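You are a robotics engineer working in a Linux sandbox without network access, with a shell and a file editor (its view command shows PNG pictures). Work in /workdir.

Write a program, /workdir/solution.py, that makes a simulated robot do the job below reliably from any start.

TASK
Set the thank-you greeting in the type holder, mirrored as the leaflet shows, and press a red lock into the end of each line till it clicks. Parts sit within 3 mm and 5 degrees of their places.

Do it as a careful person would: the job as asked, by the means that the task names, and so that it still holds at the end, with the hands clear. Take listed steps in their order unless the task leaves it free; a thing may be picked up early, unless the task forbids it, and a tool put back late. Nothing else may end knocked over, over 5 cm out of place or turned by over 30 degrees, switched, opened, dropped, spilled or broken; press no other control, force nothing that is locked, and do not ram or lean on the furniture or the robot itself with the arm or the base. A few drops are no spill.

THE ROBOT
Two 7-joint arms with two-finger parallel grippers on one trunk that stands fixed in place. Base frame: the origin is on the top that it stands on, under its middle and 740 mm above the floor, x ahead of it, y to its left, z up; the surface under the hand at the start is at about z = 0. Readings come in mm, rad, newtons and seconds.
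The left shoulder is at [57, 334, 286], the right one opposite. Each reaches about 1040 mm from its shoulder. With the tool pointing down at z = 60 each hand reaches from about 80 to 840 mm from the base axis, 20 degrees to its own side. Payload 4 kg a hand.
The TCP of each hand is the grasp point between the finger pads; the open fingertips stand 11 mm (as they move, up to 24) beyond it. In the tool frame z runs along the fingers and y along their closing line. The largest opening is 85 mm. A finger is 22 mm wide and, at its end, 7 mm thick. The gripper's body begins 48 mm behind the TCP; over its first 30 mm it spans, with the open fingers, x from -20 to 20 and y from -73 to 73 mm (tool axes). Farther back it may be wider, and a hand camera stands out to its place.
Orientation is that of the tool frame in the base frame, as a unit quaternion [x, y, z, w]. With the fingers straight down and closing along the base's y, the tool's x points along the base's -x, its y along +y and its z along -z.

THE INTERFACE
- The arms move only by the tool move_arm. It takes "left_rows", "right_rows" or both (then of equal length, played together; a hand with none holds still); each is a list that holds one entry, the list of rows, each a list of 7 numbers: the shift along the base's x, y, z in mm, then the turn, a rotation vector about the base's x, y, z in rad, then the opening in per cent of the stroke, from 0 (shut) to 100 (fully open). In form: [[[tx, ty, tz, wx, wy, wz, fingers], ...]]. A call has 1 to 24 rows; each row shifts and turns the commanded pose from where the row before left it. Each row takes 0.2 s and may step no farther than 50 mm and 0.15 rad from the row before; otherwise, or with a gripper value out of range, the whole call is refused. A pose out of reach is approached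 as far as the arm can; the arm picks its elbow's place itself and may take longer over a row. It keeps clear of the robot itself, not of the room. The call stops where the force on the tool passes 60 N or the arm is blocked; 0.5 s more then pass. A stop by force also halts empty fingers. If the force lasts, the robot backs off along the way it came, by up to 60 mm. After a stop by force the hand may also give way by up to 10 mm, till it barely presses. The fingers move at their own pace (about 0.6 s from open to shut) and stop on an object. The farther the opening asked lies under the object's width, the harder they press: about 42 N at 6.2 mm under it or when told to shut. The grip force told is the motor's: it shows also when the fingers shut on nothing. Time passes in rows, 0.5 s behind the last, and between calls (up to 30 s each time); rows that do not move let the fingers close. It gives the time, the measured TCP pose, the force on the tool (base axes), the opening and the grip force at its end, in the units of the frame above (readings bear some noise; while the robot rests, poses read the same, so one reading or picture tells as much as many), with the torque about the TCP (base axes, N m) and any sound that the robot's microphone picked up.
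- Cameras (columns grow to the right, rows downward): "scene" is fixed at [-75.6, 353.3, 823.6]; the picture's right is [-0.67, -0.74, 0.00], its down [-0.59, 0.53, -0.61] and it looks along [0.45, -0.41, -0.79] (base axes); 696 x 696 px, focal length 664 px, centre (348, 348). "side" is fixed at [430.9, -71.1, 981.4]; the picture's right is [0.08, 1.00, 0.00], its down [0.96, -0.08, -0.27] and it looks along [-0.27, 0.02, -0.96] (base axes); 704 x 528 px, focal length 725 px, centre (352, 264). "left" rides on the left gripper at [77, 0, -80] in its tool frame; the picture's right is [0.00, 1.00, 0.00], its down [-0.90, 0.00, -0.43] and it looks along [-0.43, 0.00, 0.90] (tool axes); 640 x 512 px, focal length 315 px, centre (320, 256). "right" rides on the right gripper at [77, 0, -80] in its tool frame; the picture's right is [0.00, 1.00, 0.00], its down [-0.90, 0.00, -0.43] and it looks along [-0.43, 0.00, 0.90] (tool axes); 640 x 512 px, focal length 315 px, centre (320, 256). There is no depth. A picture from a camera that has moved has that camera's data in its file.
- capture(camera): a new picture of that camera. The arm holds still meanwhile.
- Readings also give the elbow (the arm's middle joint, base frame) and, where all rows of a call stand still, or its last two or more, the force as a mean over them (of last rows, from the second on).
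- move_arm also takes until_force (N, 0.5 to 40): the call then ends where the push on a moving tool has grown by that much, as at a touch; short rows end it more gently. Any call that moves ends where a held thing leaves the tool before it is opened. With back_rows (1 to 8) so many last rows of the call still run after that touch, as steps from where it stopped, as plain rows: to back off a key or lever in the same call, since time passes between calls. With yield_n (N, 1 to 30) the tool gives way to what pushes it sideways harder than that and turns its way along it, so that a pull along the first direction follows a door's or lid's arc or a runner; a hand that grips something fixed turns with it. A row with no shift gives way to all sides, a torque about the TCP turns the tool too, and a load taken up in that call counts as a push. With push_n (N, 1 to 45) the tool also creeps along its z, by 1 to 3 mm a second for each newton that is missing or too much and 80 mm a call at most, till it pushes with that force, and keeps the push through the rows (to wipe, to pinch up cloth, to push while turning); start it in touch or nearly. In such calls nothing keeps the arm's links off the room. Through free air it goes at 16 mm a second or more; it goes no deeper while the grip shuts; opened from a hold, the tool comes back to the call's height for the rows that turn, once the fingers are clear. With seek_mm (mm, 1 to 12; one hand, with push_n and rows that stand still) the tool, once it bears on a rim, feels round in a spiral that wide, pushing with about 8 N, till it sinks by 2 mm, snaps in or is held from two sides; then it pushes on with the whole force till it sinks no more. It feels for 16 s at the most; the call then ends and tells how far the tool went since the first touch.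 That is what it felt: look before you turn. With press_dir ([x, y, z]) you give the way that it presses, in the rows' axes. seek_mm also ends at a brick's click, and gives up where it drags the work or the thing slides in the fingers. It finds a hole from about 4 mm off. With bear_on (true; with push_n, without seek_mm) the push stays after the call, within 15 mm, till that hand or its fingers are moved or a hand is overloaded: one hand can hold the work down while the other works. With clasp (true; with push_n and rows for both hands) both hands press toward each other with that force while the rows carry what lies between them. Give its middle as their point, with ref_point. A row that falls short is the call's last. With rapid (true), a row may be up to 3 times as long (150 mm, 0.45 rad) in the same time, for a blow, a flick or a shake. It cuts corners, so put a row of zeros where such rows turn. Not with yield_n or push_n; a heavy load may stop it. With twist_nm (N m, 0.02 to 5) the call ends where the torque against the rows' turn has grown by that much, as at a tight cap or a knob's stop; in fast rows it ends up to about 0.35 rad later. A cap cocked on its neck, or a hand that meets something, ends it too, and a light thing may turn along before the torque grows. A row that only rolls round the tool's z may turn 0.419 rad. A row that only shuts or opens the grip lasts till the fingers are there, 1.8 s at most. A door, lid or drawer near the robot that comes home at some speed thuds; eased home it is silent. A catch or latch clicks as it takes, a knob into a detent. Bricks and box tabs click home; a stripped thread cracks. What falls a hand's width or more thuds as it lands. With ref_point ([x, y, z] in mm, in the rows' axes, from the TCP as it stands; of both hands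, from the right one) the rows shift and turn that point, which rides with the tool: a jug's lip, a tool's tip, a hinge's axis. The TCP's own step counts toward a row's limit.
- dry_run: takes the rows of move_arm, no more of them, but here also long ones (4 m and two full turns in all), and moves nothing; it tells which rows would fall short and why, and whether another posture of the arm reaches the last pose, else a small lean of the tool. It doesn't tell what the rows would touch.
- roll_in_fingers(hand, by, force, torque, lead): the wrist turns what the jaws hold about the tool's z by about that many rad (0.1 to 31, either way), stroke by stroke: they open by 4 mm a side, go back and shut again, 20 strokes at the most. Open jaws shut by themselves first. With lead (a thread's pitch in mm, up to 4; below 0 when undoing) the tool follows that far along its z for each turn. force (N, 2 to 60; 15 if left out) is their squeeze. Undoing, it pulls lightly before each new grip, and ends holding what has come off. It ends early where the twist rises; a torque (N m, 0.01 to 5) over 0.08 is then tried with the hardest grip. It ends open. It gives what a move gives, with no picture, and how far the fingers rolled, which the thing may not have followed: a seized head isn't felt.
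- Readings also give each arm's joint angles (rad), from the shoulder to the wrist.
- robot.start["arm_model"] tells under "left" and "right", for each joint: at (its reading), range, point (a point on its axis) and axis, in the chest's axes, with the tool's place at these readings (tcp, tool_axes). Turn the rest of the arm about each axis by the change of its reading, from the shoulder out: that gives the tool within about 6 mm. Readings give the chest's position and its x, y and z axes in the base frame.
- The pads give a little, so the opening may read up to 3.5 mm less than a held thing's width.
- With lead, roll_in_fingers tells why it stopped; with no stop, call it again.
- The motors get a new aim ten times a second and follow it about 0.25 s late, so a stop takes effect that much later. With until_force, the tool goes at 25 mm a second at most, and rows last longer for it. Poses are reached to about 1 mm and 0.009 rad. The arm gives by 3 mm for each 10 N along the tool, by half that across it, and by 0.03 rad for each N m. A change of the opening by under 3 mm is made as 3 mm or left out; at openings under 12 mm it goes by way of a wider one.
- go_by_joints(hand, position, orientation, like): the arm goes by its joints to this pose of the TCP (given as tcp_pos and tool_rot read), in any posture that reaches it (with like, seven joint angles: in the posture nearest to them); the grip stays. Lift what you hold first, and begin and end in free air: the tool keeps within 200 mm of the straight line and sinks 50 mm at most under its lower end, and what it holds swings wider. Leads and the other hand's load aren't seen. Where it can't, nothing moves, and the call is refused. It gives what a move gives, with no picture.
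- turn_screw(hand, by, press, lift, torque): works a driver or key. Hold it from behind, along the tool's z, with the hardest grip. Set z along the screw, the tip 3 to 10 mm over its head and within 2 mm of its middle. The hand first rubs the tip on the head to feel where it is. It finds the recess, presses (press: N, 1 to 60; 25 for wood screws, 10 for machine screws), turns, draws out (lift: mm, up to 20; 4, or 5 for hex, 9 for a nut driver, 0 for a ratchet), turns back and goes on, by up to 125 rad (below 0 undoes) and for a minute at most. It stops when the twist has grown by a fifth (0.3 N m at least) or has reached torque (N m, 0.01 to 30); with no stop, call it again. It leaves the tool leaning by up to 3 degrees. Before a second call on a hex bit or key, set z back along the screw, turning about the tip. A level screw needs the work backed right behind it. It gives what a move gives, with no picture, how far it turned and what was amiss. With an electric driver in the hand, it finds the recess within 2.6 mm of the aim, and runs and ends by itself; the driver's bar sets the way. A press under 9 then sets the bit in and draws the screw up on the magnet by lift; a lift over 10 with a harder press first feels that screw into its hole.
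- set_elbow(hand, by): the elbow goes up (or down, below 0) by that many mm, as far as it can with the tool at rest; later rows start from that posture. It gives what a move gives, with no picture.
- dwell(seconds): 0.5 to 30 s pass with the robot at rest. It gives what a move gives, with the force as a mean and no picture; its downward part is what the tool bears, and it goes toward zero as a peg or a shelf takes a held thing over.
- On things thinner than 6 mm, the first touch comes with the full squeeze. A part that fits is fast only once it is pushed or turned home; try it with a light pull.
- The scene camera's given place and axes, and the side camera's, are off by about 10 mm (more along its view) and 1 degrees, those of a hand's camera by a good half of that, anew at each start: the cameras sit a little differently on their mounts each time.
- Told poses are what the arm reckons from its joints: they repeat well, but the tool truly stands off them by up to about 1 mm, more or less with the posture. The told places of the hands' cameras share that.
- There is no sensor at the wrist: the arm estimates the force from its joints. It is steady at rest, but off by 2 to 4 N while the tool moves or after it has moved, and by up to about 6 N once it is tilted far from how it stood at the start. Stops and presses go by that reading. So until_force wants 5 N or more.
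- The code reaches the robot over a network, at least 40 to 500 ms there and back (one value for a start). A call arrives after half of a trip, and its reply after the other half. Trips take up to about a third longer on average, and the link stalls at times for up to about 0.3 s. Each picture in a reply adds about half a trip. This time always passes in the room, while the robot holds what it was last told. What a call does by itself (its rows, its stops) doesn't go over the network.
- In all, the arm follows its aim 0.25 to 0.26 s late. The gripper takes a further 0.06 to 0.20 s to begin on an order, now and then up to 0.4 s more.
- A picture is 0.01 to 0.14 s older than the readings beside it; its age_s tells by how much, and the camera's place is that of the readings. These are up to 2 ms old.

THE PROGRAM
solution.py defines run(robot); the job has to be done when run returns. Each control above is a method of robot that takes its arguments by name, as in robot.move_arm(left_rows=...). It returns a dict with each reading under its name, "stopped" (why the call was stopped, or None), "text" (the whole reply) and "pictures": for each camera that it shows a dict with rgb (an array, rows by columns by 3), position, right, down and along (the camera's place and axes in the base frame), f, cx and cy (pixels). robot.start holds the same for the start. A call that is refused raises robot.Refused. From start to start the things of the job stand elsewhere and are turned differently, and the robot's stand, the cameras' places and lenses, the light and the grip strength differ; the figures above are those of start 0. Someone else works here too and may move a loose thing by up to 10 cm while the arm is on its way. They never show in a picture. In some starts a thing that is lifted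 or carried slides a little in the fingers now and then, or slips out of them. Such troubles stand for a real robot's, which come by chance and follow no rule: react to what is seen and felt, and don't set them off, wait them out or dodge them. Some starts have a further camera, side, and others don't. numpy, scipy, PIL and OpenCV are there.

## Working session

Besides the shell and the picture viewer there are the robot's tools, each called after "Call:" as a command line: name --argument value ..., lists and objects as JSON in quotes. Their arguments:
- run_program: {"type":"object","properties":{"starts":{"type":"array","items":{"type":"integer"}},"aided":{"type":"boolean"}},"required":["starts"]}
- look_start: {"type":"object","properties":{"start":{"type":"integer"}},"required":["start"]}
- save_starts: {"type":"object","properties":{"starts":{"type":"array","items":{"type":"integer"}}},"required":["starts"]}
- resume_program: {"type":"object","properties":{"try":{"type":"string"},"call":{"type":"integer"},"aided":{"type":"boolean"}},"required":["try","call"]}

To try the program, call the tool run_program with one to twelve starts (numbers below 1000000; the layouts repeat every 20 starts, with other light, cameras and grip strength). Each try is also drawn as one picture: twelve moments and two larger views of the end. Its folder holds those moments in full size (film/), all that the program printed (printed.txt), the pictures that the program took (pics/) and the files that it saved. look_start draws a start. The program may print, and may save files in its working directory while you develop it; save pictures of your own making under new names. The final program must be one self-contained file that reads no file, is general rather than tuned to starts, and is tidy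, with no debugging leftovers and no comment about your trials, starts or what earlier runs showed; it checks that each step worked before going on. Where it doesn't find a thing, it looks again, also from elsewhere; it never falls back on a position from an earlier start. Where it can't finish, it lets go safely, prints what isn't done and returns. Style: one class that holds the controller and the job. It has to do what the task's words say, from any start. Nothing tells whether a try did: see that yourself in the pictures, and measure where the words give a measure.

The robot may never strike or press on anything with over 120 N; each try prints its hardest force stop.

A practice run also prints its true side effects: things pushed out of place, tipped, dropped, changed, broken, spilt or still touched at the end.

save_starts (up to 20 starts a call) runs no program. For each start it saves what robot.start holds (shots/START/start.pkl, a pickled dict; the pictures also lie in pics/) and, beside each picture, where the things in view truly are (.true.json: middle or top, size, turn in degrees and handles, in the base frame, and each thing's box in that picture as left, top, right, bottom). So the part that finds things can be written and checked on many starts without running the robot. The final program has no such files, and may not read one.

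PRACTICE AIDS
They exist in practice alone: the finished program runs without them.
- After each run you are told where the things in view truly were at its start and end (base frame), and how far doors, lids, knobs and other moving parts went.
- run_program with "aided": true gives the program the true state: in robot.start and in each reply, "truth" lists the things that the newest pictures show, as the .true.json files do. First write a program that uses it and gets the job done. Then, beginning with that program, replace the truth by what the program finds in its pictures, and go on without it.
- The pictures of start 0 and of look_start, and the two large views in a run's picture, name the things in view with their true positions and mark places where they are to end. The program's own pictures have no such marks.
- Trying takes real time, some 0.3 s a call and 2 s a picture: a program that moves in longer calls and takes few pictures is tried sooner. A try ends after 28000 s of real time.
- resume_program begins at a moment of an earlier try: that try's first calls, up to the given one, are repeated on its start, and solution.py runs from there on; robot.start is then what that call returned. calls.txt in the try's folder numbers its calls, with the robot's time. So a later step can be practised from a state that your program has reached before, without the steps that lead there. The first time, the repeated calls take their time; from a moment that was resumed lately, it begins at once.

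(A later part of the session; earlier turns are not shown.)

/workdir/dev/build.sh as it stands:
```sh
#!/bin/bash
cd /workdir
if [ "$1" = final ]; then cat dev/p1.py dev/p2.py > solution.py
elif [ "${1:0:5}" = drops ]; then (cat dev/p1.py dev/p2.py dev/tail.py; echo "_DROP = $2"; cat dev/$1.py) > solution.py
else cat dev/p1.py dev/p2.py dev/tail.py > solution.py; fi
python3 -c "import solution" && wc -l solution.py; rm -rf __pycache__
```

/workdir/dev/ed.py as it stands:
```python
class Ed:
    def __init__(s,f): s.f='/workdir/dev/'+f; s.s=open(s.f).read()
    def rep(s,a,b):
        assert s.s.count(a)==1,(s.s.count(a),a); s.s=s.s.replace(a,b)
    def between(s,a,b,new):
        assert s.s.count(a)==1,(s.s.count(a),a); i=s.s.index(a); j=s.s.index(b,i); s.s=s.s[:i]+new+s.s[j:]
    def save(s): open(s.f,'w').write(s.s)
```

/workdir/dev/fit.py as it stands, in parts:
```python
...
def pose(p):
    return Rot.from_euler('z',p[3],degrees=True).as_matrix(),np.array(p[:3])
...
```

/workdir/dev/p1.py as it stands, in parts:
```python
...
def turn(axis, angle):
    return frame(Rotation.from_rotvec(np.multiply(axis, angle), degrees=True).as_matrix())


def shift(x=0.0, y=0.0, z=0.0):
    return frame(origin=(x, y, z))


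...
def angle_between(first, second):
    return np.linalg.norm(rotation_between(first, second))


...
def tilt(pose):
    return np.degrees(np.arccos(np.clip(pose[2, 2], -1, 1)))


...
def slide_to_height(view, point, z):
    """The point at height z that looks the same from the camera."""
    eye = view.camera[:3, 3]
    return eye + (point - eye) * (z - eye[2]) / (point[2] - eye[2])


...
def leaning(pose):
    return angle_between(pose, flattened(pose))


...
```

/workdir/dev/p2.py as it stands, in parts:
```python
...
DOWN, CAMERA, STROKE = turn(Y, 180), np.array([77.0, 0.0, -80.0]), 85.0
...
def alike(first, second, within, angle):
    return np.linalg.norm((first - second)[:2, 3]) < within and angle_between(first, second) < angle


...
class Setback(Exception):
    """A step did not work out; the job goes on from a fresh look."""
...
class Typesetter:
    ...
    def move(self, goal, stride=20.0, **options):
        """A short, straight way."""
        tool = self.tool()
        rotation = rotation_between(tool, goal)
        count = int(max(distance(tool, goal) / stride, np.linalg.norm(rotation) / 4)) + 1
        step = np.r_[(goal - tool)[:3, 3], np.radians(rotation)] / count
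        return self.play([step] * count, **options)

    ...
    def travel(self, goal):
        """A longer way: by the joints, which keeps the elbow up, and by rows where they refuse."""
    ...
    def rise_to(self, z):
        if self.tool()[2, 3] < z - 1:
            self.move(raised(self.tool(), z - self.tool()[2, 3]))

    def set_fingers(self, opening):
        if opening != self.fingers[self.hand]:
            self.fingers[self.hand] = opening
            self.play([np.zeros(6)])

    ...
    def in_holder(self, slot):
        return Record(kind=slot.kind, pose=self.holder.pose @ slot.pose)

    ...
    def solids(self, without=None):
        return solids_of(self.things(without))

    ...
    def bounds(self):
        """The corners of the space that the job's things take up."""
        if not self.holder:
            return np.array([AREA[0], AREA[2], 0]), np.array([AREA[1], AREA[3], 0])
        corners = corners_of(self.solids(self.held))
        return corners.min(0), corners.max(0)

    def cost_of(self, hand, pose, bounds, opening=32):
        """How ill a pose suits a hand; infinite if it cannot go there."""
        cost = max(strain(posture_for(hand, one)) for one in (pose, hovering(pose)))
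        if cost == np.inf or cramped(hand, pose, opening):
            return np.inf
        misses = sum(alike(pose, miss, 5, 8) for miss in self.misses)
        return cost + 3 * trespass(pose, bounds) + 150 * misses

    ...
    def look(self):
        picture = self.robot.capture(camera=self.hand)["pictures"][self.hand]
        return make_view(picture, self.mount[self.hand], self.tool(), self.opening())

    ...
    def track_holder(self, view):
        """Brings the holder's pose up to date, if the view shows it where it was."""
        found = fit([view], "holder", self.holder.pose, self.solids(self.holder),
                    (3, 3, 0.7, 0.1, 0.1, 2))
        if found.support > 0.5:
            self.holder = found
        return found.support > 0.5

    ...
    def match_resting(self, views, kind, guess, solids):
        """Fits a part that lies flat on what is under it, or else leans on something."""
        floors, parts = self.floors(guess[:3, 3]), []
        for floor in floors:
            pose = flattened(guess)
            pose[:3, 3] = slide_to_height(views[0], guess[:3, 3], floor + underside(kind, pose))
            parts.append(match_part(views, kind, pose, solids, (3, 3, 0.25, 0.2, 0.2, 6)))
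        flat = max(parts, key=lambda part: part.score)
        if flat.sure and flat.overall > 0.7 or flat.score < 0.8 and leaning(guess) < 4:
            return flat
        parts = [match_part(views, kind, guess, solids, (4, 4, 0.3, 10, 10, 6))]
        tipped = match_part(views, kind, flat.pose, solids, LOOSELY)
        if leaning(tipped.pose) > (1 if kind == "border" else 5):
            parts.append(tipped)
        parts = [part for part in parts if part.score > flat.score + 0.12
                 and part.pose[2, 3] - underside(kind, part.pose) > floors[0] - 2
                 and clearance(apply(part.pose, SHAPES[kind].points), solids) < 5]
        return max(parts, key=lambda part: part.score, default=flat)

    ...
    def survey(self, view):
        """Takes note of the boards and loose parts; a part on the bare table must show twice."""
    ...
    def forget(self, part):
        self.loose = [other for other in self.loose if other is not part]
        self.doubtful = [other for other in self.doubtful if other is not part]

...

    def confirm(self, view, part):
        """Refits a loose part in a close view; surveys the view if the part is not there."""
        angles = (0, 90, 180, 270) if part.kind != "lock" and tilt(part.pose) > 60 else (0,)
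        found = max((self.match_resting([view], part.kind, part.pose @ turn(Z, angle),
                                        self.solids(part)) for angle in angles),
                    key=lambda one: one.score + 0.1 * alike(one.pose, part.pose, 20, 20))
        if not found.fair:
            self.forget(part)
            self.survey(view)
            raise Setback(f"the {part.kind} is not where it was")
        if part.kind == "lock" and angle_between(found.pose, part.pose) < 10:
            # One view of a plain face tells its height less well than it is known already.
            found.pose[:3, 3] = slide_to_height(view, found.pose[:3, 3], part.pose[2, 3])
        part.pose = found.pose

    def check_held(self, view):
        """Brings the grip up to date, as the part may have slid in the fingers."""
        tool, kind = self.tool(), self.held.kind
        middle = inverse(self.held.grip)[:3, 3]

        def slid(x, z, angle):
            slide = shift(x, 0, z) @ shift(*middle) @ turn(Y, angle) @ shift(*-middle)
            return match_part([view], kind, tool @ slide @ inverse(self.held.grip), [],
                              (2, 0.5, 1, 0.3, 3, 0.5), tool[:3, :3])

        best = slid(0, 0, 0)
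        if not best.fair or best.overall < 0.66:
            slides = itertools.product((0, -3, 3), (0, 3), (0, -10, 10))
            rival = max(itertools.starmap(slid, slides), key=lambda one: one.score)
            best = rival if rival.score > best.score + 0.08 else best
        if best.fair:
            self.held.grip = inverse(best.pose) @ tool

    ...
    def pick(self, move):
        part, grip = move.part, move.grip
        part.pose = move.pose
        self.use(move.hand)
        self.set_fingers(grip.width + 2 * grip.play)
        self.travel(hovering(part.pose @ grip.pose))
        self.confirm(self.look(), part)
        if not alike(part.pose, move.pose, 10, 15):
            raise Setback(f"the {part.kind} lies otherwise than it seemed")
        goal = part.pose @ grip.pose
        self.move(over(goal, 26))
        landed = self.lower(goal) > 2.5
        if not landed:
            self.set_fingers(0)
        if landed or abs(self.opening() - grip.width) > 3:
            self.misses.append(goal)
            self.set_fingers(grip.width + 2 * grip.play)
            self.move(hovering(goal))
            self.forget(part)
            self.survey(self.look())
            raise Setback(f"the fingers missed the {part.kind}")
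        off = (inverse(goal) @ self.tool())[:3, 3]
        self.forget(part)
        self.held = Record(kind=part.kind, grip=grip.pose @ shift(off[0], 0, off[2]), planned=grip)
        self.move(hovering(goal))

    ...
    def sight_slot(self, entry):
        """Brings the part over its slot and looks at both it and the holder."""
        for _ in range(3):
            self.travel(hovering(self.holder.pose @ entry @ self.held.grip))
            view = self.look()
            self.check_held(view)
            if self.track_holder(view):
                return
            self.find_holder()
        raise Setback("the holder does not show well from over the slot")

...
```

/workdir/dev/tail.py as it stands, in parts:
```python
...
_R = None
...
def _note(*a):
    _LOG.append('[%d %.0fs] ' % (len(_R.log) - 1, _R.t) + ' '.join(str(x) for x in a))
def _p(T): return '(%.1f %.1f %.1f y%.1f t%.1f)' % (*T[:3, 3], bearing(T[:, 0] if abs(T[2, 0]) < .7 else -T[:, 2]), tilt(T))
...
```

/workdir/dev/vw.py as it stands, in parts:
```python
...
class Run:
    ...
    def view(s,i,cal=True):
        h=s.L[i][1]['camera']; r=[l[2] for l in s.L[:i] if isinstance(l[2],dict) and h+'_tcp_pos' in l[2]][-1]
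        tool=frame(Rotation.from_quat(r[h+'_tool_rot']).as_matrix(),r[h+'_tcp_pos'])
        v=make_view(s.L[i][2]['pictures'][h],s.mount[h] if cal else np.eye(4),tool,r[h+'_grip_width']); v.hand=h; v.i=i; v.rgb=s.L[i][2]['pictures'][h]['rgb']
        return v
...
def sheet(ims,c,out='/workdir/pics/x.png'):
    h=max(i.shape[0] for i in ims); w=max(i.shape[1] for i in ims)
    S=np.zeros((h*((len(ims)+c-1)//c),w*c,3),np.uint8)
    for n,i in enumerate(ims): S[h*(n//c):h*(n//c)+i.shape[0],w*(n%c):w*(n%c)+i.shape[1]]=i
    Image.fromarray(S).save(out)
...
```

```bash
cd /workdir/dev; cat > /tmp/e4.py <<'EOF'
import sys; sys.path.insert(0,'/workdir/dev')
from ed import Ed
e=Ed('p2.py')
e.rep('''        if flat.sure and flat.overall > 0.7 or flat.score < 0.8 and leaning(guess) < 4:
            return flat
''','''        enough, least_lean = (0.85, 1) if kind == "border" else (0.7, 5)
        if flat.sure and flat.overall > enough or flat.score < 0.8 and leaning(guess) < 4:
            return flat
''')
e.rep('''        if leaning(tipped.pose) > (1 if kind == "border" else 5):''','''        if leaning(tipped.pose) > least_lean:''')
e.between('''    def confirm(self, view, part):''','''    def check_held(''','''    def confirm(self, view, part):
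        """Refits a loose part in a close view, or surveys the view and tells that it is gone."""
        angles = (0, 90, 180, 270) if part.kind != "lock" and tilt(part.pose) > 60 else (0,)
        for slides in ((0,), (-8, -4, 4, 8)):
            guesses = [part.pose @ shift(x) @ turn(Z, angle) for x in slides for angle in angles]
            found = max((self.match_resting([view], part.kind, guess, self.solids(part))
                         for guess in guesses),
                        key=lambda one: one.score + 0.1 * alike(one.pose, part.pose, 20, 20))
            if found.fair:
                break
        else:
            self.forget(part)
            self.survey(view)
            return False
        if part.kind == "lock" and angle_between(found.pose, part.pose) < 10:
            # One view of a plain face tells its height less well than it is known already.
            found.pose[:3, 3] = slide_to_height(view, found.pose[:3, 3], part.pose[2, 3])
        part.pose = found.pose
        return True

''')
e.rep('''        self.confirm(self.look(), part)
        if not alike(part.pose, move.pose, 10, 15):
            raise Setback(f"the {part.kind} lies otherwise than it seemed")
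''','''        if not self.confirm(self.look(), part) or not alike(part.pose, move.pose, 10, 15):
            self.misses.append(move.pose @ grip.pose)
            raise Setback(f"the {part.kind} is not where it was seen")
''')
e.rep('''        self.track_holder(view)
        self.confirm(view, part)
''','''        self.track_holder(view)
        if not self.confirm(view, part):
            raise Setback(f"the {slot.kind} does not show in its line")
''')
e.save()
EOF
python3 /tmp/e4.py; cat drops.py; cat drops2.py
```

```text
_rng = None
_seat = Typesetter.seat
_dropped = {}
def _seat_or_drop(self, slot):
    global _rng
    if _rng is None: _rng = np.random.default_rng(int(abs(_R.start['left_tcp_pos'][0]) * 1000))
    n = _dropped.get(id(slot), 0)
    if n < (2 if slot.kind == 'border' else 1) and _rng.random() < (0.9 if slot.kind == 'border' else _DROP):
        _dropped[id(slot)] = n + 1
        tool, end = self.tool(), self.in_holder(slot).pose
        for _ in range(30):
            p = tool[:3, 3] + _rng.uniform(0, 1.05) * (end - tool)[:3, 3] + _rng.normal(0, 12, 3)
            a = _rng.uniform(0, 6.28); lean = _rng.uniform(10, 60)
            axis = (np.cos(a), np.sin(a), 0) if slot.kind != 'border' else _rng.choice([-1, 1]) * tool[:3, 0]
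            pose = turn(Z, _rng.uniform(-60, 60)) @ turn(axis, lean if slot.kind != 'border' else _rng.uniform(40, 62)) @ tool
            pose[:3, 3] = (p[0], p[1], 88 + 0.3 * lean)
            if self.cost_of(self.hand, pose, self.bounds(), STROKE) < 30:
                self.travel(pose); _note('DROP', slot.kind, _p(pose))
                held, self.held = self.held, None
                self.set_fingers(60); self.rise_to(130); self.set_fingers(0)
                raise Setback('dropped on purpose')
    if _rng.random() < 0.12:
        a = _rng.uniform(0, 6.28); d = _rng.uniform(8, 90)
        self.holder = Record(kind='holder', pose=shift(abs(d * np.cos(a)) * 0.5, d * np.sin(a)) @ self.holder.pose @ turn(Z, _rng.uniform(-25, 25)))
        _note('HOLDER SHIFTED', _p(self.holder.pose))
    return _seat(self, slot)
Typesetter.seat = _seat_or_drop
# Harness: seats blocks too far back, or lets go of them just over the slot.
_rng = None
_seat = Typesetter.seat
_done = set()
def _seat_badly(self, slot):
    global _rng
    if _rng is None: _rng = np.random.default_rng(int(abs(_R.start['left_tcp_pos'][0]) * 1000))
    if id(slot) in _done or _rng.random() > _DROP: return _seat(self, slot)
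    _done.add(id(slot)); how = _rng.choice(['back', 'over', 'turned'])
    room = slot.pose[0, 3] - WIDTH[slot.kind] / 2 + CHANNEL_X - 1.5
    if how == 'back' and slot.kind != 'lock':
        self.sight_slot(slot.pose @ shift(-min(room, _rng.uniform(3, 25))))
        self.lower(raised(self.tool(), -HOVER), 3)
    elif how == 'turned' and slot.kind not in ('lock', 'border'):
        entry = slot.pose @ shift(-min(room - 2, _rng.uniform(5, 12))) @ turn(Z, 180)
        if self.cost_of(self.hand, self.holder.pose @ entry @ self.held.grip, self.bounds()) > 100: return _seat(self, slot)
        self.sight_slot(entry)
        self.lower(raised(self.tool(), -HOVER), 3)
    else:
        how = 'over'
        self.sight_slot(slot.pose @ shift(*_rng.normal(0, 4, 2)) @ turn(Z, _rng.normal(0, 6)))
    _note('DROP', how, slot.kind)
    width, self.held = self.held.planned.width, None
    self.set_fingers(width + 4); self.rise_to(85); self.set_fingers(0)
    raise Setback('dropped on purpose ' + how)
Typesetter.seat = _seat_badly
```

```bash
cd /workdir/dev; cat > drops3.py <<'EOF'
# Harness: drops the border several times along its way, and leaves the locks out.
_rng = None
_seat = Typesetter.seat
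_count = [0]
def _seat_or_drop(self, slot):
    global _rng
    if _rng is None: _rng = np.random.default_rng(int(abs(_R.start['left_tcp_pos'][0]) * 1000))
    if slot.kind == 'border' and _count[0] < _DROP:
        _count[0] += 1
        tool, end = self.tool(), self.in_holder(slot).pose @ self.held.grip
        if _count[0] == 1: _count.append(tool)
        first = _count[1]
        for _ in range(60):
            f = _rng.uniform(0.1, 1.0)
            p = first[:3, 3] + f * (end - first)[:3, 3] + _rng.normal(0, 6, 3)
            lean = _rng.uniform(0, 20) if _rng.random() < 0.6 else _rng.uniform(40, 62)
            pose = turn(Z, _rng.uniform(-90, 90)) @ turn(_rng.choice([-1, 1]) * tool[:3, 0], lean) @ tool
            pose[:3, 3] = (p[0], p[1], 84 + 0.3 * lean)
            if self.cost_of(self.hand, pose, self.bounds(), STROKE) < 30:
                self.travel(pose); _note('DROP', slot.kind, _p(pose))
                held, self.held = self.held, None
                self.set_fingers(60); self.rise_to(130); self.set_fingers(0)
                self.unsure = True; self.trouble_spots.append(self.tool()[:2, 3])
                return
    return _seat(self, slot)
Typesetter.seat = _seat_or_drop
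_undone = Typesetter.undone
Typesetter.undone = lambda self: [s for s in _undone(self) if s.kind != 'lock']
EOF
cd ..; dev/build.sh drops3 5
```

```text
1906 solution.py
```

Call:
run_program --starts '[27,7,12,3,9]' --aided true

```text
start 27: the program ran to its end; ended at 1006 s after 453 calls; force stops 0; side effects: none; picture: runs/023_start27/film.png
truly, at the start (base frame, mm): type holder middle [228.0, -93.0, 7.0], turned 173.0 degrees; letter t block middle [254.0, 199.0, 18.0], turned -156.0 degrees; letter h block middle [234.0, -349.0, 18.0], turned 65.0 degrees; letter a block middle [278.0, -390.0, 18.0], turned -96.0 degrees; letter n block middle [243.0, 55.0, 18.0], turned -92.0 degrees; letter k block middle [300.0, 177.0, 18.0], turned -92.0 degrees; heart type block middle [303.0, 72.0, 18.0], turned 2.0 degrees; letter y block middle [301.0, -279.0, 18.0], turned -2.0 degrees; letter o block middle [297.0, 115.0, 18.0], turned -92.0 degrees; letter u block middle [245.0, 117.0, 18.0], turned -92.0 degrees; heart type block middle [284.0, -328.0, 18.0], turned -96.0 degrees; wavy border stamp middle [181.0, -317.0, 18.0], turned -96.0 degrees; line lock middle [194.0, 203.0, 13.0], turned -138.0 degrees; line lock middle [193.0, 119.0, 16.0], turned -92.0 degrees; line lock middle [191.0, 57.0, 16.0], turned -92.0 degrees; type holder leaflet middle [499.0, -195.0, 133.0], turned -90.0 degrees
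truly, at the end (base frame, mm): type holder middle [228.0, -93.0, 7.0], turned 173.0 degrees; letter t block middle [163.0, -126.0, 18.0], turned 173.0 degrees; letter h block middle [188.0, -130.0, 18.0], turned -7.0 degrees; letter a block middle [215.0, -133.0, 18.0], turned 173.0 degrees; letter n block middle [242.0, -137.0, 18.0], turned 173.0 degrees; letter k block middle [269.0, -140.0, 18.0], turned 173.0 degrees; heart type block middle [273.0, -99.0, 18.0], turned 172.0 degrees; letter y block middle [194.0, -89.0, 18.0], turned 173.0 degrees; letter o block middle [221.0, -93.0, 18.0], turned 173.0 degrees; letter u block middle [248.0, -96.0, 18.0], turned 173.0 degrees; heart type block middle [168.0, -86.0, 18.0], turned 173.0 degrees; wavy border stamp middle [216.0, -113.0, 41.0], turned 179.0 degrees; line lock middle [194.0, 203.0, 13.0], turned -139.0 degrees; line lock middle [193.0, 119.0, 16.0], turned -92.0 degrees; line lock middle [191.0, 57.0, 16.0], turned -92.0 degrees
[253] Trying again: the fingers missed the border.
[269] Trying again: the fingers missed the border.
[450] Giving up: no T is to be seen.
[453] Not done: T, border.
cpu 117 s, sim 1006 s, calls 454

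start 7: the program ran to its end; ended at 1500 s after 566 calls; force stops 0; side effects: none; picture: runs/023_start7/film.png
truly, at the start (base frame, mm): type holder middle [228.0, -93.0, 7.0], turned 173.0 degrees; letter t block middle [254.0, 199.0, 18.0], turned -156.0 degrees; letter h block middle [234.0, -349.0, 18.0], turned 65.0 degrees; letter a block middle [278.0, -390.0, 18.0], turned -96.0 degrees; letter n block middle [243.0, 55.0, 18.0], turned -92.0 degrees; letter k block middle [300.0, 177.0, 18.0], turned -92.0 degrees; heart type block middle [303.0, 72.0, 18.0], turned 2.0 degrees; letter y block middle [301.0, -279.0, 18.0], turned -2.0 degrees; letter o block middle [297.0, 115.0, 18.0], turned -92.0 degrees; letter u block middle [245.0, 117.0, 18.0], turned -92.0 degrees; heart type block middle [284.0, -328.0, 18.0], turned -96.0 degrees; wavy border stamp middle [181.0, -317.0, 18.0], turned -96.0 degrees; line lock middle [194.0, 203.0, 13.0], turned -138.0 degrees; line lock middle [193.0, 119.0, 16.0], turned -92.0 degrees; line lock middle [191.0, 57.0, 16.0], turned -92.0 degrees; type holder leaflet middle [499.0, -195.0, 133.0], turned -90.0 degrees
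truly, at the end (base frame, mm): type holder middle [228.0, -93.0, 7.0], turned 173.0 degrees; letter t block middle [163.0, -127.0, 18.0], turned 173.0 degrees; letter h block middle [188.0, -130.0, 18.0], turned -7.0 degrees; letter a block middle [215.0, -133.0, 18.0], turned 173.0 degrees; letter n block middle [242.0, -137.0, 18.0], turned 173.0 degrees; letter k block middle [267.0, -140.0, 18.0], turned 173.0 degrees; heart type block middle [274.0, -99.0, 18.0], turned 172.0 degrees; letter y block middle [194.0, -89.0, 18.0], turned 173.0 degrees; letter o block middle [221.0, -92.0, 18.0], turned 173.0 degrees; letter u block middle [248.0, -96.0, 18.0], turned 173.0 degrees; heart type block middle [168.0, -86.0, 18.0], turned 173.0 degrees; wavy border stamp middle [224.0, -165.0, 34.0], turned -140.0 degrees; line lock middle [194.0, 204.0, 13.0], turned -139.0 degrees; line lock middle [193.0, 120.0, 16.0], turned -92.0 degrees; line lock middle [191.0, 58.0, 16.0], turned -92.0 degrees
[222] Trying again: the U slipped out of the fingers.
[274] Trying again: the fingers missed the border.
[301] Trying again: the hand did not get where it was sent.
[563] Giving up: no border is to be seen.
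[566] Not done: border.
cpu 331 s, sim 1500 s, calls 567

start 12: the program ran to its end; ended at 773 s after 385 calls; force stops 0; side effects: none; picture: runs/023_start12/film.png
truly, at the start (base frame, mm): type holder middle [217.0, -43.0, 7.0], turned 1.0 degrees; letter t block middle [247.0, 238.0, 18.0], turned -95.0 degrees; letter h block middle [259.0, -273.0, 18.0], turned 4.0 degrees; letter a block middle [285.0, -328.0, 18.0], turned -83.0 degrees; letter n block middle [237.0, 114.0, 18.0], turned -95.0 degrees; letter k block middle [299.0, 234.0, 18.0], turned -95.0 degrees; heart type block middle [297.0, 95.0, 18.0], turned -48.0 degrees; letter y block middle [271.0, -205.0, 18.0], turned -83.0 degrees; letter o block middle [301.0, 179.0, 18.0], turned -8.0 degrees; letter u block middle [238.0, 195.0, 18.0], turned -7.0 degrees; heart type block middle [221.0, -356.0, 18.0], turned 7.0 degrees; wavy border stamp middle [175.0, -278.0, 18.0], turned -83.0 degrees; line lock middle [182.0, 224.0, 13.0], turned 0.0 degrees; line lock middle [190.0, 181.0, 16.0], turned -95.0 degrees; line lock middle [185.0, 119.0, 16.0], turned -95.0 degrees; type holder leaflet middle [494.0, -92.0, 133.0], turned -99.0 degrees
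truly, at the end (base frame, mm): type holder middle [217.0, -43.0, 7.0], turned 1.0 degrees; letter t block middle [277.0, 0.0, 18.0], turned 1.0 degrees; letter h block middle [252.0, -1.0, 18.0], turned 1.0 degrees; letter a block middle [224.0, -2.0, 18.0], turned 1.0 degrees; letter n block middle [197.0, -1.0, 18.0], turned -179.0 degrees; letter k block middle [172.0, -3.0, 18.0], turned 1.0 degrees; heart type block middle [277.0, -42.0, 18.0], turned 1.0 degrees; letter y block middle [252.0, -42.0, 18.0], turned 1.0 degrees; letter o block middle [224.0, -42.0, 18.0], turned 1.0 degrees; letter u block middle [197.0, -43.0, 18.0], turned 1.0 degrees; heart type block middle [172.0, -44.0, 18.0], turned 1.0 degrees; wavy border stamp middle [225.0, -83.0, 18.0], turned 1.0 degrees; line lock middle [182.0, 224.0, 13.0], turned 0.0 degrees; line lock middle [190.0, 181.0, 16.0], turned -95.0 degrees; line lock middle [185.0, 119.0, 16.0], turned -95.0 degrees
[284] Trying again: the border is not where it was seen.
[312] Trying again: the border slipped out of the fingers.
[321] Trying again: the border is not where it was seen.
[385] The greeting is set and locked.
cpu 58 s, sim 773 s, calls 386

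start 3: the program ran to its end; ended at 1506 s after 616 calls; force stops 0; side effects: none; picture: runs/023_start3/film.png
truly, at the start (base frame, mm): type holder middle [154.0, -115.0, 7.0], turned 172.0 degrees; letter t block middle [235.0, 172.0, 18.0], turned -90.0 degrees; letter h block middle [237.0, -262.0, 18.0], turned 62.0 degrees; letter a block middle [286.0, -323.0, 18.0], turned 23.0 degrees; letter n block middle [235.0, 48.0, 18.0], turned -90.0 degrees; letter k block middle [281.0, 189.0, 18.0], turned 12.0 degrees; heart type block middle [297.0, 34.0, 18.0], turned 43.0 degrees; letter y block middle [293.0, -262.0, 18.0], turned 86.0 degrees; letter o block middle [302.0, 125.0, 18.0], turned 92.0 degrees; letter u block middle [250.0, 130.0, 18.0], turned 163.0 degrees; heart type block middle [230.0, -393.0, 18.0], turned 174.0 degrees; wavy border stamp middle [178.0, -320.0, 18.0], turned -96.0 degrees; line lock middle [191.0, 184.0, 13.0], turned -16.0 degrees; line lock middle [183.0, 110.0, 16.0], turned -90.0 degrees; line lock middle [183.0, 48.0, 16.0], turned -90.0 degrees; type holder leaflet middle [470.0, -102.0, 133.0], turned -89.0 degrees
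truly, at the end (base frame, mm): type holder middle [154.0, -115.0, 7.0], turned 172.0 degrees; letter t block middle [88.0, -148.0, 18.0], turned 172.0 degrees; letter h block middle [113.0, -151.0, 18.0], turned -8.0 degrees; letter a block middle [140.0, -155.0, 18.0], turned 172.0 degrees; letter n block middle [168.0, -158.0, 18.0], turned 172.0 degrees; letter k block middle [193.0, -162.0, 18.0], turned 172.0 degrees; heart type block middle [198.0, -121.0, 18.0], turned 172.0 degrees; letter y block middle [119.0, -111.0, 18.0], turned 172.0 degrees; letter o block middle [147.0, -114.0, 18.0], turned -8.0 degrees; letter u block middle [173.0, -118.0, 18.0], turned 172.0 degrees; heart type block middle [94.0, -107.0, 18.0], turned 172.0 degrees; wavy border stamp middle [152.0, -198.0, 32.0], turned -53.0 degrees; line lock middle [191.0, 184.0, 13.0], turned -17.0 degrees; line lock middle [183.0, 110.0, 16.0], turned -90.0 degrees; line lock middle [183.0, 48.0, 16.0], turned -90.0 degrees
[136] Trying again: the N slipped out of the fingers.
[165] Trying again: the N slipped out of the fingers.
[199] Trying again: the K slipped out of the fingers.
[264] Trying again: the heart slipped out of the fingers.
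[613] Giving up: no H is to be seen.
[616] Not done: H, border.
cpu 155 s, sim 1506 s, calls 617

start 9: the program ran to its end; ended at 1111 s after 384 calls; force stops 0; side effects: none; picture: runs/023_start9/film.png
truly, at the start (base frame, mm): type holder middle [182.0, -61.0, 7.0], turned -65.0 degrees; letter t block middle [235.0, 222.0, 18.0], turned -90.0 degrees; letter h block middle [247.0, -204.0, 18.0], turned 93.0 degrees; letter a block middle [298.0, -219.0, 18.0], turned 89.0 degrees; letter n block middle [235.0, 98.0, 18.0], turned -90.0 degrees; letter k block middle [287.0, 222.0, 18.0], turned -90.0 degrees; heart type block middle [299.0, 95.0, 18.0], turned 120.0 degrees; letter y block middle [257.0, -277.0, 18.0], turned 61.0 degrees; letter o block middle [291.0, 147.0, 18.0], turned 54.0 degrees; letter u block middle [235.0, 160.0, 18.0], turned -90.0 degrees; heart type block middle [231.0, -349.0, 18.0], turned 52.0 degrees; wavy border stamp middle [183.0, -280.0, 18.0], turned -90.0 degrees; line lock middle [191.0, 241.0, 13.0], turned 127.0 degrees; line lock middle [190.0, 185.0, 13.0], turned -179.0 degrees; line lock middle [173.0, 102.0, 13.0], turned 180.0 degrees; type holder leaflet middle [509.0, -157.0, 133.0], turned -89.0 degrees
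truly, at the end (base frame, mm): type holder middle [182.0, -61.0, 7.0], turned -65.0 degrees; letter t block middle [245.0, -98.0, 18.0], turned -65.0 degrees; letter h block middle [235.0, -76.0, 18.0], turned 115.0 degrees; letter a block middle [222.0, -51.0, 18.0], turned -65.0 degrees; letter n block middle [212.0, -26.0, 18.0], turned -65.0 degrees; letter k block middle [201.0, -3.0, 18.0], turned -65.0 degrees; heart type block middle [163.0, -21.0, 18.0], turned -65.0 degrees; letter y block middle [197.0, -93.0, 18.0], turned -65.0 degrees; letter o block middle [185.0, -68.0, 18.0], turned -65.0 degrees; letter u block middle [174.0, -43.0, 18.0], turned -65.0 degrees; heart type block middle [208.0, -116.0, 18.0], turned -65.0 degrees; wavy border stamp middle [104.0, -230.0, 17.0], turned -35.0 degrees; line lock middle [191.0, 241.0, 13.0], turned 129.0 degrees; line lock middle [190.0, 185.0, 13.0], turned -179.0 degrees; line lock middle [173.0, 102.0, 13.0], turned -180.0 degrees
[251] Trying again: the border is not where it was seen.
[281] Trying again: there seems to be no way to take the border.
[295] Trying again: there seems to be no way to take the border.
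[309] Trying again: there seems to be no way to take the border.
[323] Trying again: there seems to be no way to take the border.
[337] Trying again: there seems to be no way to take the border.
[351] Trying again: there seems to be no way to take the border.
[365] Trying again: there seems to be no way to take the border.
[379] Trying again: there seems to be no way to take the border.
[379] Giving up: advance failed 8 times.
[384] Not done: border.
cpu 143 s, sim 1110 s, calls 385
```

```bash
cd /workdir; for r in 27 7 3 9; do echo "== $r"; grep -n "DROP\|PRINT\|PLAN border\|inspect\|=>\|search" runs/023_start$r/notes.txt | cut -d: -f2- | awk '/DROP/{f=1} f' | cut -c1-300 | head -22; done
```

```text
== 27
[283 510s] DROP border (195.8 -187.7 84.6 y-84.3 t168.1)
[290 524s] search border
[293 539s] inspect ['T', 'H', 'A', 'N', 'K', 'heart', 'Y', 'O', 'U', 'heart'] min 9
[293 539s] PLAN border left border (193.4 -193.6 29.7 y-89.2 t11.7) -> slot gripcost 0 cost 19 [4, 68, 10] [0, 31, 121]
[302 559s] DROP border (207.4 -106.3 86.1 y-175.6 t165.7)
[315 592s] search border
[324 622s]       => None | TRUE letter o block [221.0, -93.0, 18.0] y173.0 t0 [6.0, 29.0]
[324 622s] inspect ['H', 'A', 'N', 'K', 'heart', 'Y', 'O', 'U', 'heart'] min 9
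[324 622s] search T
[332 657s]       => None | T(157.0 -124.0 22.9 y-7.5 t121.9) s0.38 o0.38 l0.57 up[-1, 0, 0] lean32 T(157.5 -123.4 24.2 y86.4 t164.0) s0.29 o0.35 l0.55 up[0, 0, -1] lean16 TRUE letter t block [163.0, -126.0, 18.0] y173.0 t0 [6.0, 29.0]
[342 689s]       => None | T(163.4 -127.4 16.7 y85.2 t119.5) s0.51 o0.55 l0.63 up[1, 0, 0] lean30 T(164.1 -128.5 16.0 y80.9 t154.1) s0.45 o0.52 l0.62 up[0, 0, -1] lean26 TRUE letter t block [163.0, -126.0, 18.0] y173.0 t0 [6.0, 29.0]
[352 730s]       => None | T(156.9 -124.0 23.3 y170.9 t90.5) s0.27 o0.36 l0.60 up[0, 1, 0] lean31 T(157.7 -124.0 25.2 y178.9 t86.8) s0.32 o0.35 l0.56 up[-1, 0, 0] lean13 TRUE letter t block [163.0, -126.0, 18.0] y173.0 t0 [6.0, 29.0]
[403 854s]       => None | T(254.3 344.0 10.7 y-111.5 t122.3) s0.35 o0.38 l0.70 up[0, -1, 0] lean32 T(255.5 344.7 11.5 y160.8 t138.4) s0.31 o0.32 l0.69 up[0, 0, -1] lean42 TRUE yellow t-shirt [339.0, 343.0, 22.0] yNone tNone None
[450 996s] PRINT Giving up: no T is to be seen.
[453 1006s] PRINT Not done: T, border.
== 7
[315 626s] DROP border (227.2 -73.9 88.7 y-119.9 t160.8)
[327 660s] search border
[337 694s]       => None | border(216.0 -46.6 34.9 y60.7 t163.8) s0.21 o0.33 l0.64 up[0, 0, -1] lean16 border(216.1 -46.1 35.4 y-119.1 t90.1) s0.24 o0.24 l0.45 up[0, -1, 0] lean17 TRUE wavy border stamp [215.0, -46.0, 31.0] y-120.0 t17 [0.0, 61.0]
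[347 748s]       => None | border(217.5 -39.2 39.0 y-119.4 t163.2) s0.28 o0.43 l0.56 up[0, 0, -1] lean17 border(212.4 -49.3 41.4 y60.1 t96.8) s0.25 o0.27 l0.64 up[0, -1, 0] lean18 TRUE wavy border stamp [215.0, -46.0, 31.0] y-120.0 t17 [0.0, 61.0]
[389 885s]       => None | border(266.2 300.2 13.6 y-57.4 t163.7) s0.19 o0.20 l0.67 up[0, 0, -1] lean16 border(263.6 317.5 6.3 y-63.5 t104.6) s0.13 o0.18 l0.60 up[1, 0, 0] lean15 TRUE yellow t-shirt [339.0, 343.0, 22.0] yNone tNone None
[404 931s]       => None | border(279.8 312.2 45.0 y-160.9 t134.2) s0.14 o0.21 l0.66 up[1, 0, 0] lean44 border(263.6 308.6 24.9 y116.0 t164.4) s0.05 o0.15 l0.62 up[0, 0, -1] lean16 TRUE yellow t-shirt [339.0, 343.0, 22.0] yNone tNone None
[421 1002s] inspect ['T', 'H', 'A', 'N', 'K', 'heart', 'Y', 'O', 'U', 'heart'] min 9
[421 1002s] PLAN border left border (203.2 -66.8 38.0 y-119.0 t16.6) -> slot gripcost 0 cost 6 [-44, 13, 97] [0, 31, 120]
[433 1038s] DROP border (210.9 -147.8 88.7 y-83.2 t152.5)
[447 1080s] search border
[459 1117s]       => None | border(211.8 -172.4 38.5 y-121.5 t135.2) s0.13 o0.29 l0.56 up[0, 0, -1] lean45 border(205.0 -186.0 27.8 y-111.6 t134.4) s0.21 o0.25 l0.54 up[1, 0, 0] lean44 TRUE wavy border stamp [224.0, -165.0, 34.0] y-140.0 t24 [0.0, 68.0]
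[468 1164s]       => None | border(223.3 -168.5 36.0 y-144.0 t150.2) s0.23 o0.26 l0.62 up[0, 0, -1] lean30 border(211.6 -178.6 26.8 y40.3 t119.9) s0.15 o0.26 l0.49 up[-1, 0, 0] lean30 TRUE wavy border stamp [224.0, -165.0, 34.0] y-140.0 t24 [0.0, 68.0]
[513 1305s]       => None | border(264.4 303.3 12.9 y-56.7 t164.1) s0.20 o0.21 l0.66 up[0, 0, -1] lean16 border(262.6 316.7 5.0 y-63.2 t104.7) s0.11 o0.19 l0.60 up[-1, 0, 0] lean15 TRUE yellow t-shirt [339.0, 343.0, 22.0] yNone tNone None
[528 1352s]       => None | border(267.4 288.9 12.2 y-63.1 t177.9) s0.19 o0.19 l0.66 up[0, 0, -1] lean2 border(267.2 309.5 33.1 y-159.4 t134.5) s0.11 o0.16 l0.64 up[1, 0, 0] lean44 TRUE yellow t-shirt [339.0, 343.0, 22.0] yNone tNone None
[563 1490s] PRINT Giving up: no border is to be seen.
[566 1500s] PRINT Not done: border.
== 3
[446 949s] DROP border (161.6 -67.0 86.9 y-138.3 t154.3)
[452 958s] search border
[455 973s] inspect ['T', 'H', 'A', 'N', 'K', 'heart', 'Y', 'O', 'U', 'heart'] min 9
[455 973s] PLAN border left border (146.7 -36.7 20.8 y-154.6 t13.7) -> slot gripcost 0 cost 17 [-54, 7, 136] [0, 31, 110]
[464 1001s] DROP border (155.3 -183.6 89.2 y-80.5 t170.3)
[475 1030s] search border
[479 1042s] inspect ['T', 'A', 'N', 'K', 'heart', 'Y', 'O', 'U', 'heart'] min 9
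[479 1042s] search H
[545 1257s]       => None | H(94.5 -159.1 2.2 y-96.6 t90.6) s0.57 o0.58 l0.00 up[0, 1, 0] lean4 H(94.4 -158.4 3.9 y169.4 t93.7) s0.59 o0.55 l0.00 up[1, 0, 0] lean20 TRUE letter h block [113.0, -151.0, 18.0] y-8.0 t0 [6.0, 29.0]
[561 1323s]       => None | H(154.9 -194.7 11.1 y-57.5 t149.5) s0.26 o0.24 l0.50 up[0, 0, -1] lean31 H(153.7 -195.1 10.9 y-150.0 t117.8) s0.18 o0.17 l0.47 up[-1, 0, 0] lean28 TRUE wavy border stamp [152.0, -198.0, 32.0] y-53.0 t16 [6.0, 59.0]
[567 1354s]       => None | H(184.6 -242.6 16.9 y131.2 t121.4) s0.31 o0.39 l0.64 up[1, 0, 0] lean32 H(184.5 -243.0 19.5 y37.3 t154.9) s0.26 o0.38 l0.64 up[0, 0, -1] lean25 TRUE wavy border stamp [152.0, -198.0, 32.0] y-53.0 t16 [6.0, 59.0]
[589 1421s]       => None | H(184.3 -242.0 16.2 y-144.7 t120.5) s0.40 o0.38 l0.65 up[0, -1, 0] lean31 H(184.8 -241.3 18.8 y31.3 t148.5) s0.31 o0.33 l0.66 up[0, 0, -1] lean31 TRUE wavy border stamp [152.0, -198.0, 32.0] y-53.0 t16 [6.0, 59.0]
[605 1461s]       => None | H(426.9 -268.9 -13.3 y2.0 t144.5) s0.28 o0.60 l0.62 up[0, 0, -1] lean36 H(419.2 -269.9 -6.9 y-88.3 t124.8) s0.22 o0.53 l0.67 up[0, 1, 0] lean35 TRUE second type board [229.0, -327.0, 5.0] y-96.0 t0 [0.0, 10.0]
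[613 1495s] PRINT Giving up: no H is to be seen.
[616 1506s] PRINT Not done: H, border.
== 9
[264 557s] DROP border (166.9 -185.5 89.7 y-55.2 t160.6)
[270 570s] search border
[281 608s]       => border(104.3 -230.8 18.2 y-34.7 t174.8) s0.76 o0.88 l0.70 | border(104.3 -230.8 18.2 y-34.7 t174.8) s0.76 o0.88 l0.70 up[0, 0, -1] lean5 border(104.4 -230.8 18.2 y-34.7 t105.6) s0.54 o0.66 l0.70 up[0, 1, 0] lean16 TRUE wavy border stamp [104.0, -230.0, 17.0] y-35.0 t174 [0.0, 35.
[281 608s] inspect ['T', 'H', 'A', 'N', 'K', 'heart', 'Y', 'O', 'U', 'heart'] min 1.28
[281 608s] PRINT Trying again: there seems to be no way to take the border.
[284 638s] search border
[295 676s]       => border(104.1 -230.9 17.9 y-34.8 t174.9) s0.81 o0.89 l0.70 | border(104.1 -230.9 17.9 y-34.8 t174.9) s0.82 o0.89 l0.70 up[0, 0, -1] lean5 border(104.2 -230.9 18.0 y-34.7 t105.8) s0.53 o0.68 l0.70 up[0, 1, 0] lean16 TRUE wavy border stamp [104.0, -230.0, 17.0] y-35.0 t174 [0.0, 35.
[295 676s] inspect ['T', 'H', 'A', 'N', 'K', 'heart', 'Y', 'O', 'U', 'heart'] min 1.36
[295 676s] PRINT Trying again: there seems to be no way to take the border.
[298 706s] search border
[309 744s]       => border(103.9 -231.0 17.7 y145.4 t174.8) s0.70 o0.88 l0.70 | border(103.9 -231.0 17.7 y-34.6 t174.7) s0.70 o0.88 l0.70 up[0, 0, -1] lean5 border(104.0 -231.1 17.6 y145.3 t106.0) s0.49 o0.67 l0.70 up[0, -1, 0] lean17 TRUE wavy border stamp [104.0, -230.0, 17.0] y-35.0 t174 [0.0, 35
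[309 744s] inspect ['T', 'H', 'A', 'N', 'K', 'heart', 'Y', 'O', 'U', 'heart'] min 1.37
[309 744s] PRINT Trying again: there seems to be no way to take the border.
[312 774s] search border
[323 812s]       => border(104.0 -230.9 17.4 y145.2 t174.9) s0.73 o0.90 l0.70 | border(104.0 -230.9 17.4 y145.2 t174.9) s0.73 o0.90 l0.70 up[0, 0, -1] lean5 border(105.0 -231.5 17.6 y-34.8 t106.0) s0.46 o0.66 l0.70 up[0, 1, 0] lean17 TRUE wavy border stamp [104.0, -230.0, 17.0] y-35.0 t174 [0.0, 35.
[323 812s] inspect ['T', 'H', 'A', 'N', 'K', 'heart', 'Y', 'O', 'U', 'heart'] min 1.36
[323 812s] PRINT Trying again: there seems to be no way to take the border.
[326 842s] search border
[337 880s]       => border(103.9 -230.9 17.9 y145.2 t174.9) s0.73 o0.89 l0.70 | border(103.9 -230.9 17.9 y145.2 t174.9) s0.73 o0.89 l0.70 up[0, 0, -1] lean5 border(103.9 -230.9 18.0 y-34.7 t105.9) s0.64 o0.68 l0.70 up[0, 1, 0] lean17 TRUE wavy border stamp [104.0, -230.0, 17.0] y-35.0 t174 [0.0, 35.
[337 880s] inspect ['T', 'H', 'A', 'N', 'K', 'heart', 'Y', 'O', 'U', 'heart'] min 1.38
[337 880s] PRINT Trying again: there seems to be no way to take the border.
[340 910s] search border
```

```bash
cd /workdir; cat > /tmp/a.py <<'EOF'
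import sys; sys.path.insert(0,'/workdir/dev')
from vw import *
ims=[]
for nm,idx in (('23.27',(307,311,315,318)),('23.7',(331,333,335,337)),('23.7',(453,455,457,459)),('23.3',(469,472,475,479))):
    R=Run(nm)
    for i in idx:
        i=max(c for c in R.caps if c<=i); im=np.ascontiguousarray(list(R.L[i][2]['pictures'].values())[0]['rgb'][::-1,::-1]); im=cv2.resize(im,(480,384),interpolation=cv2.INTER_AREA); cv2.putText(im,nm+' '+str(i),(3,20),0,.6,(255,255,0),2); ims.append(im)
sheet(ims,4)
EOF
python3 /tmp/a.py
```

```text
(no output)
```

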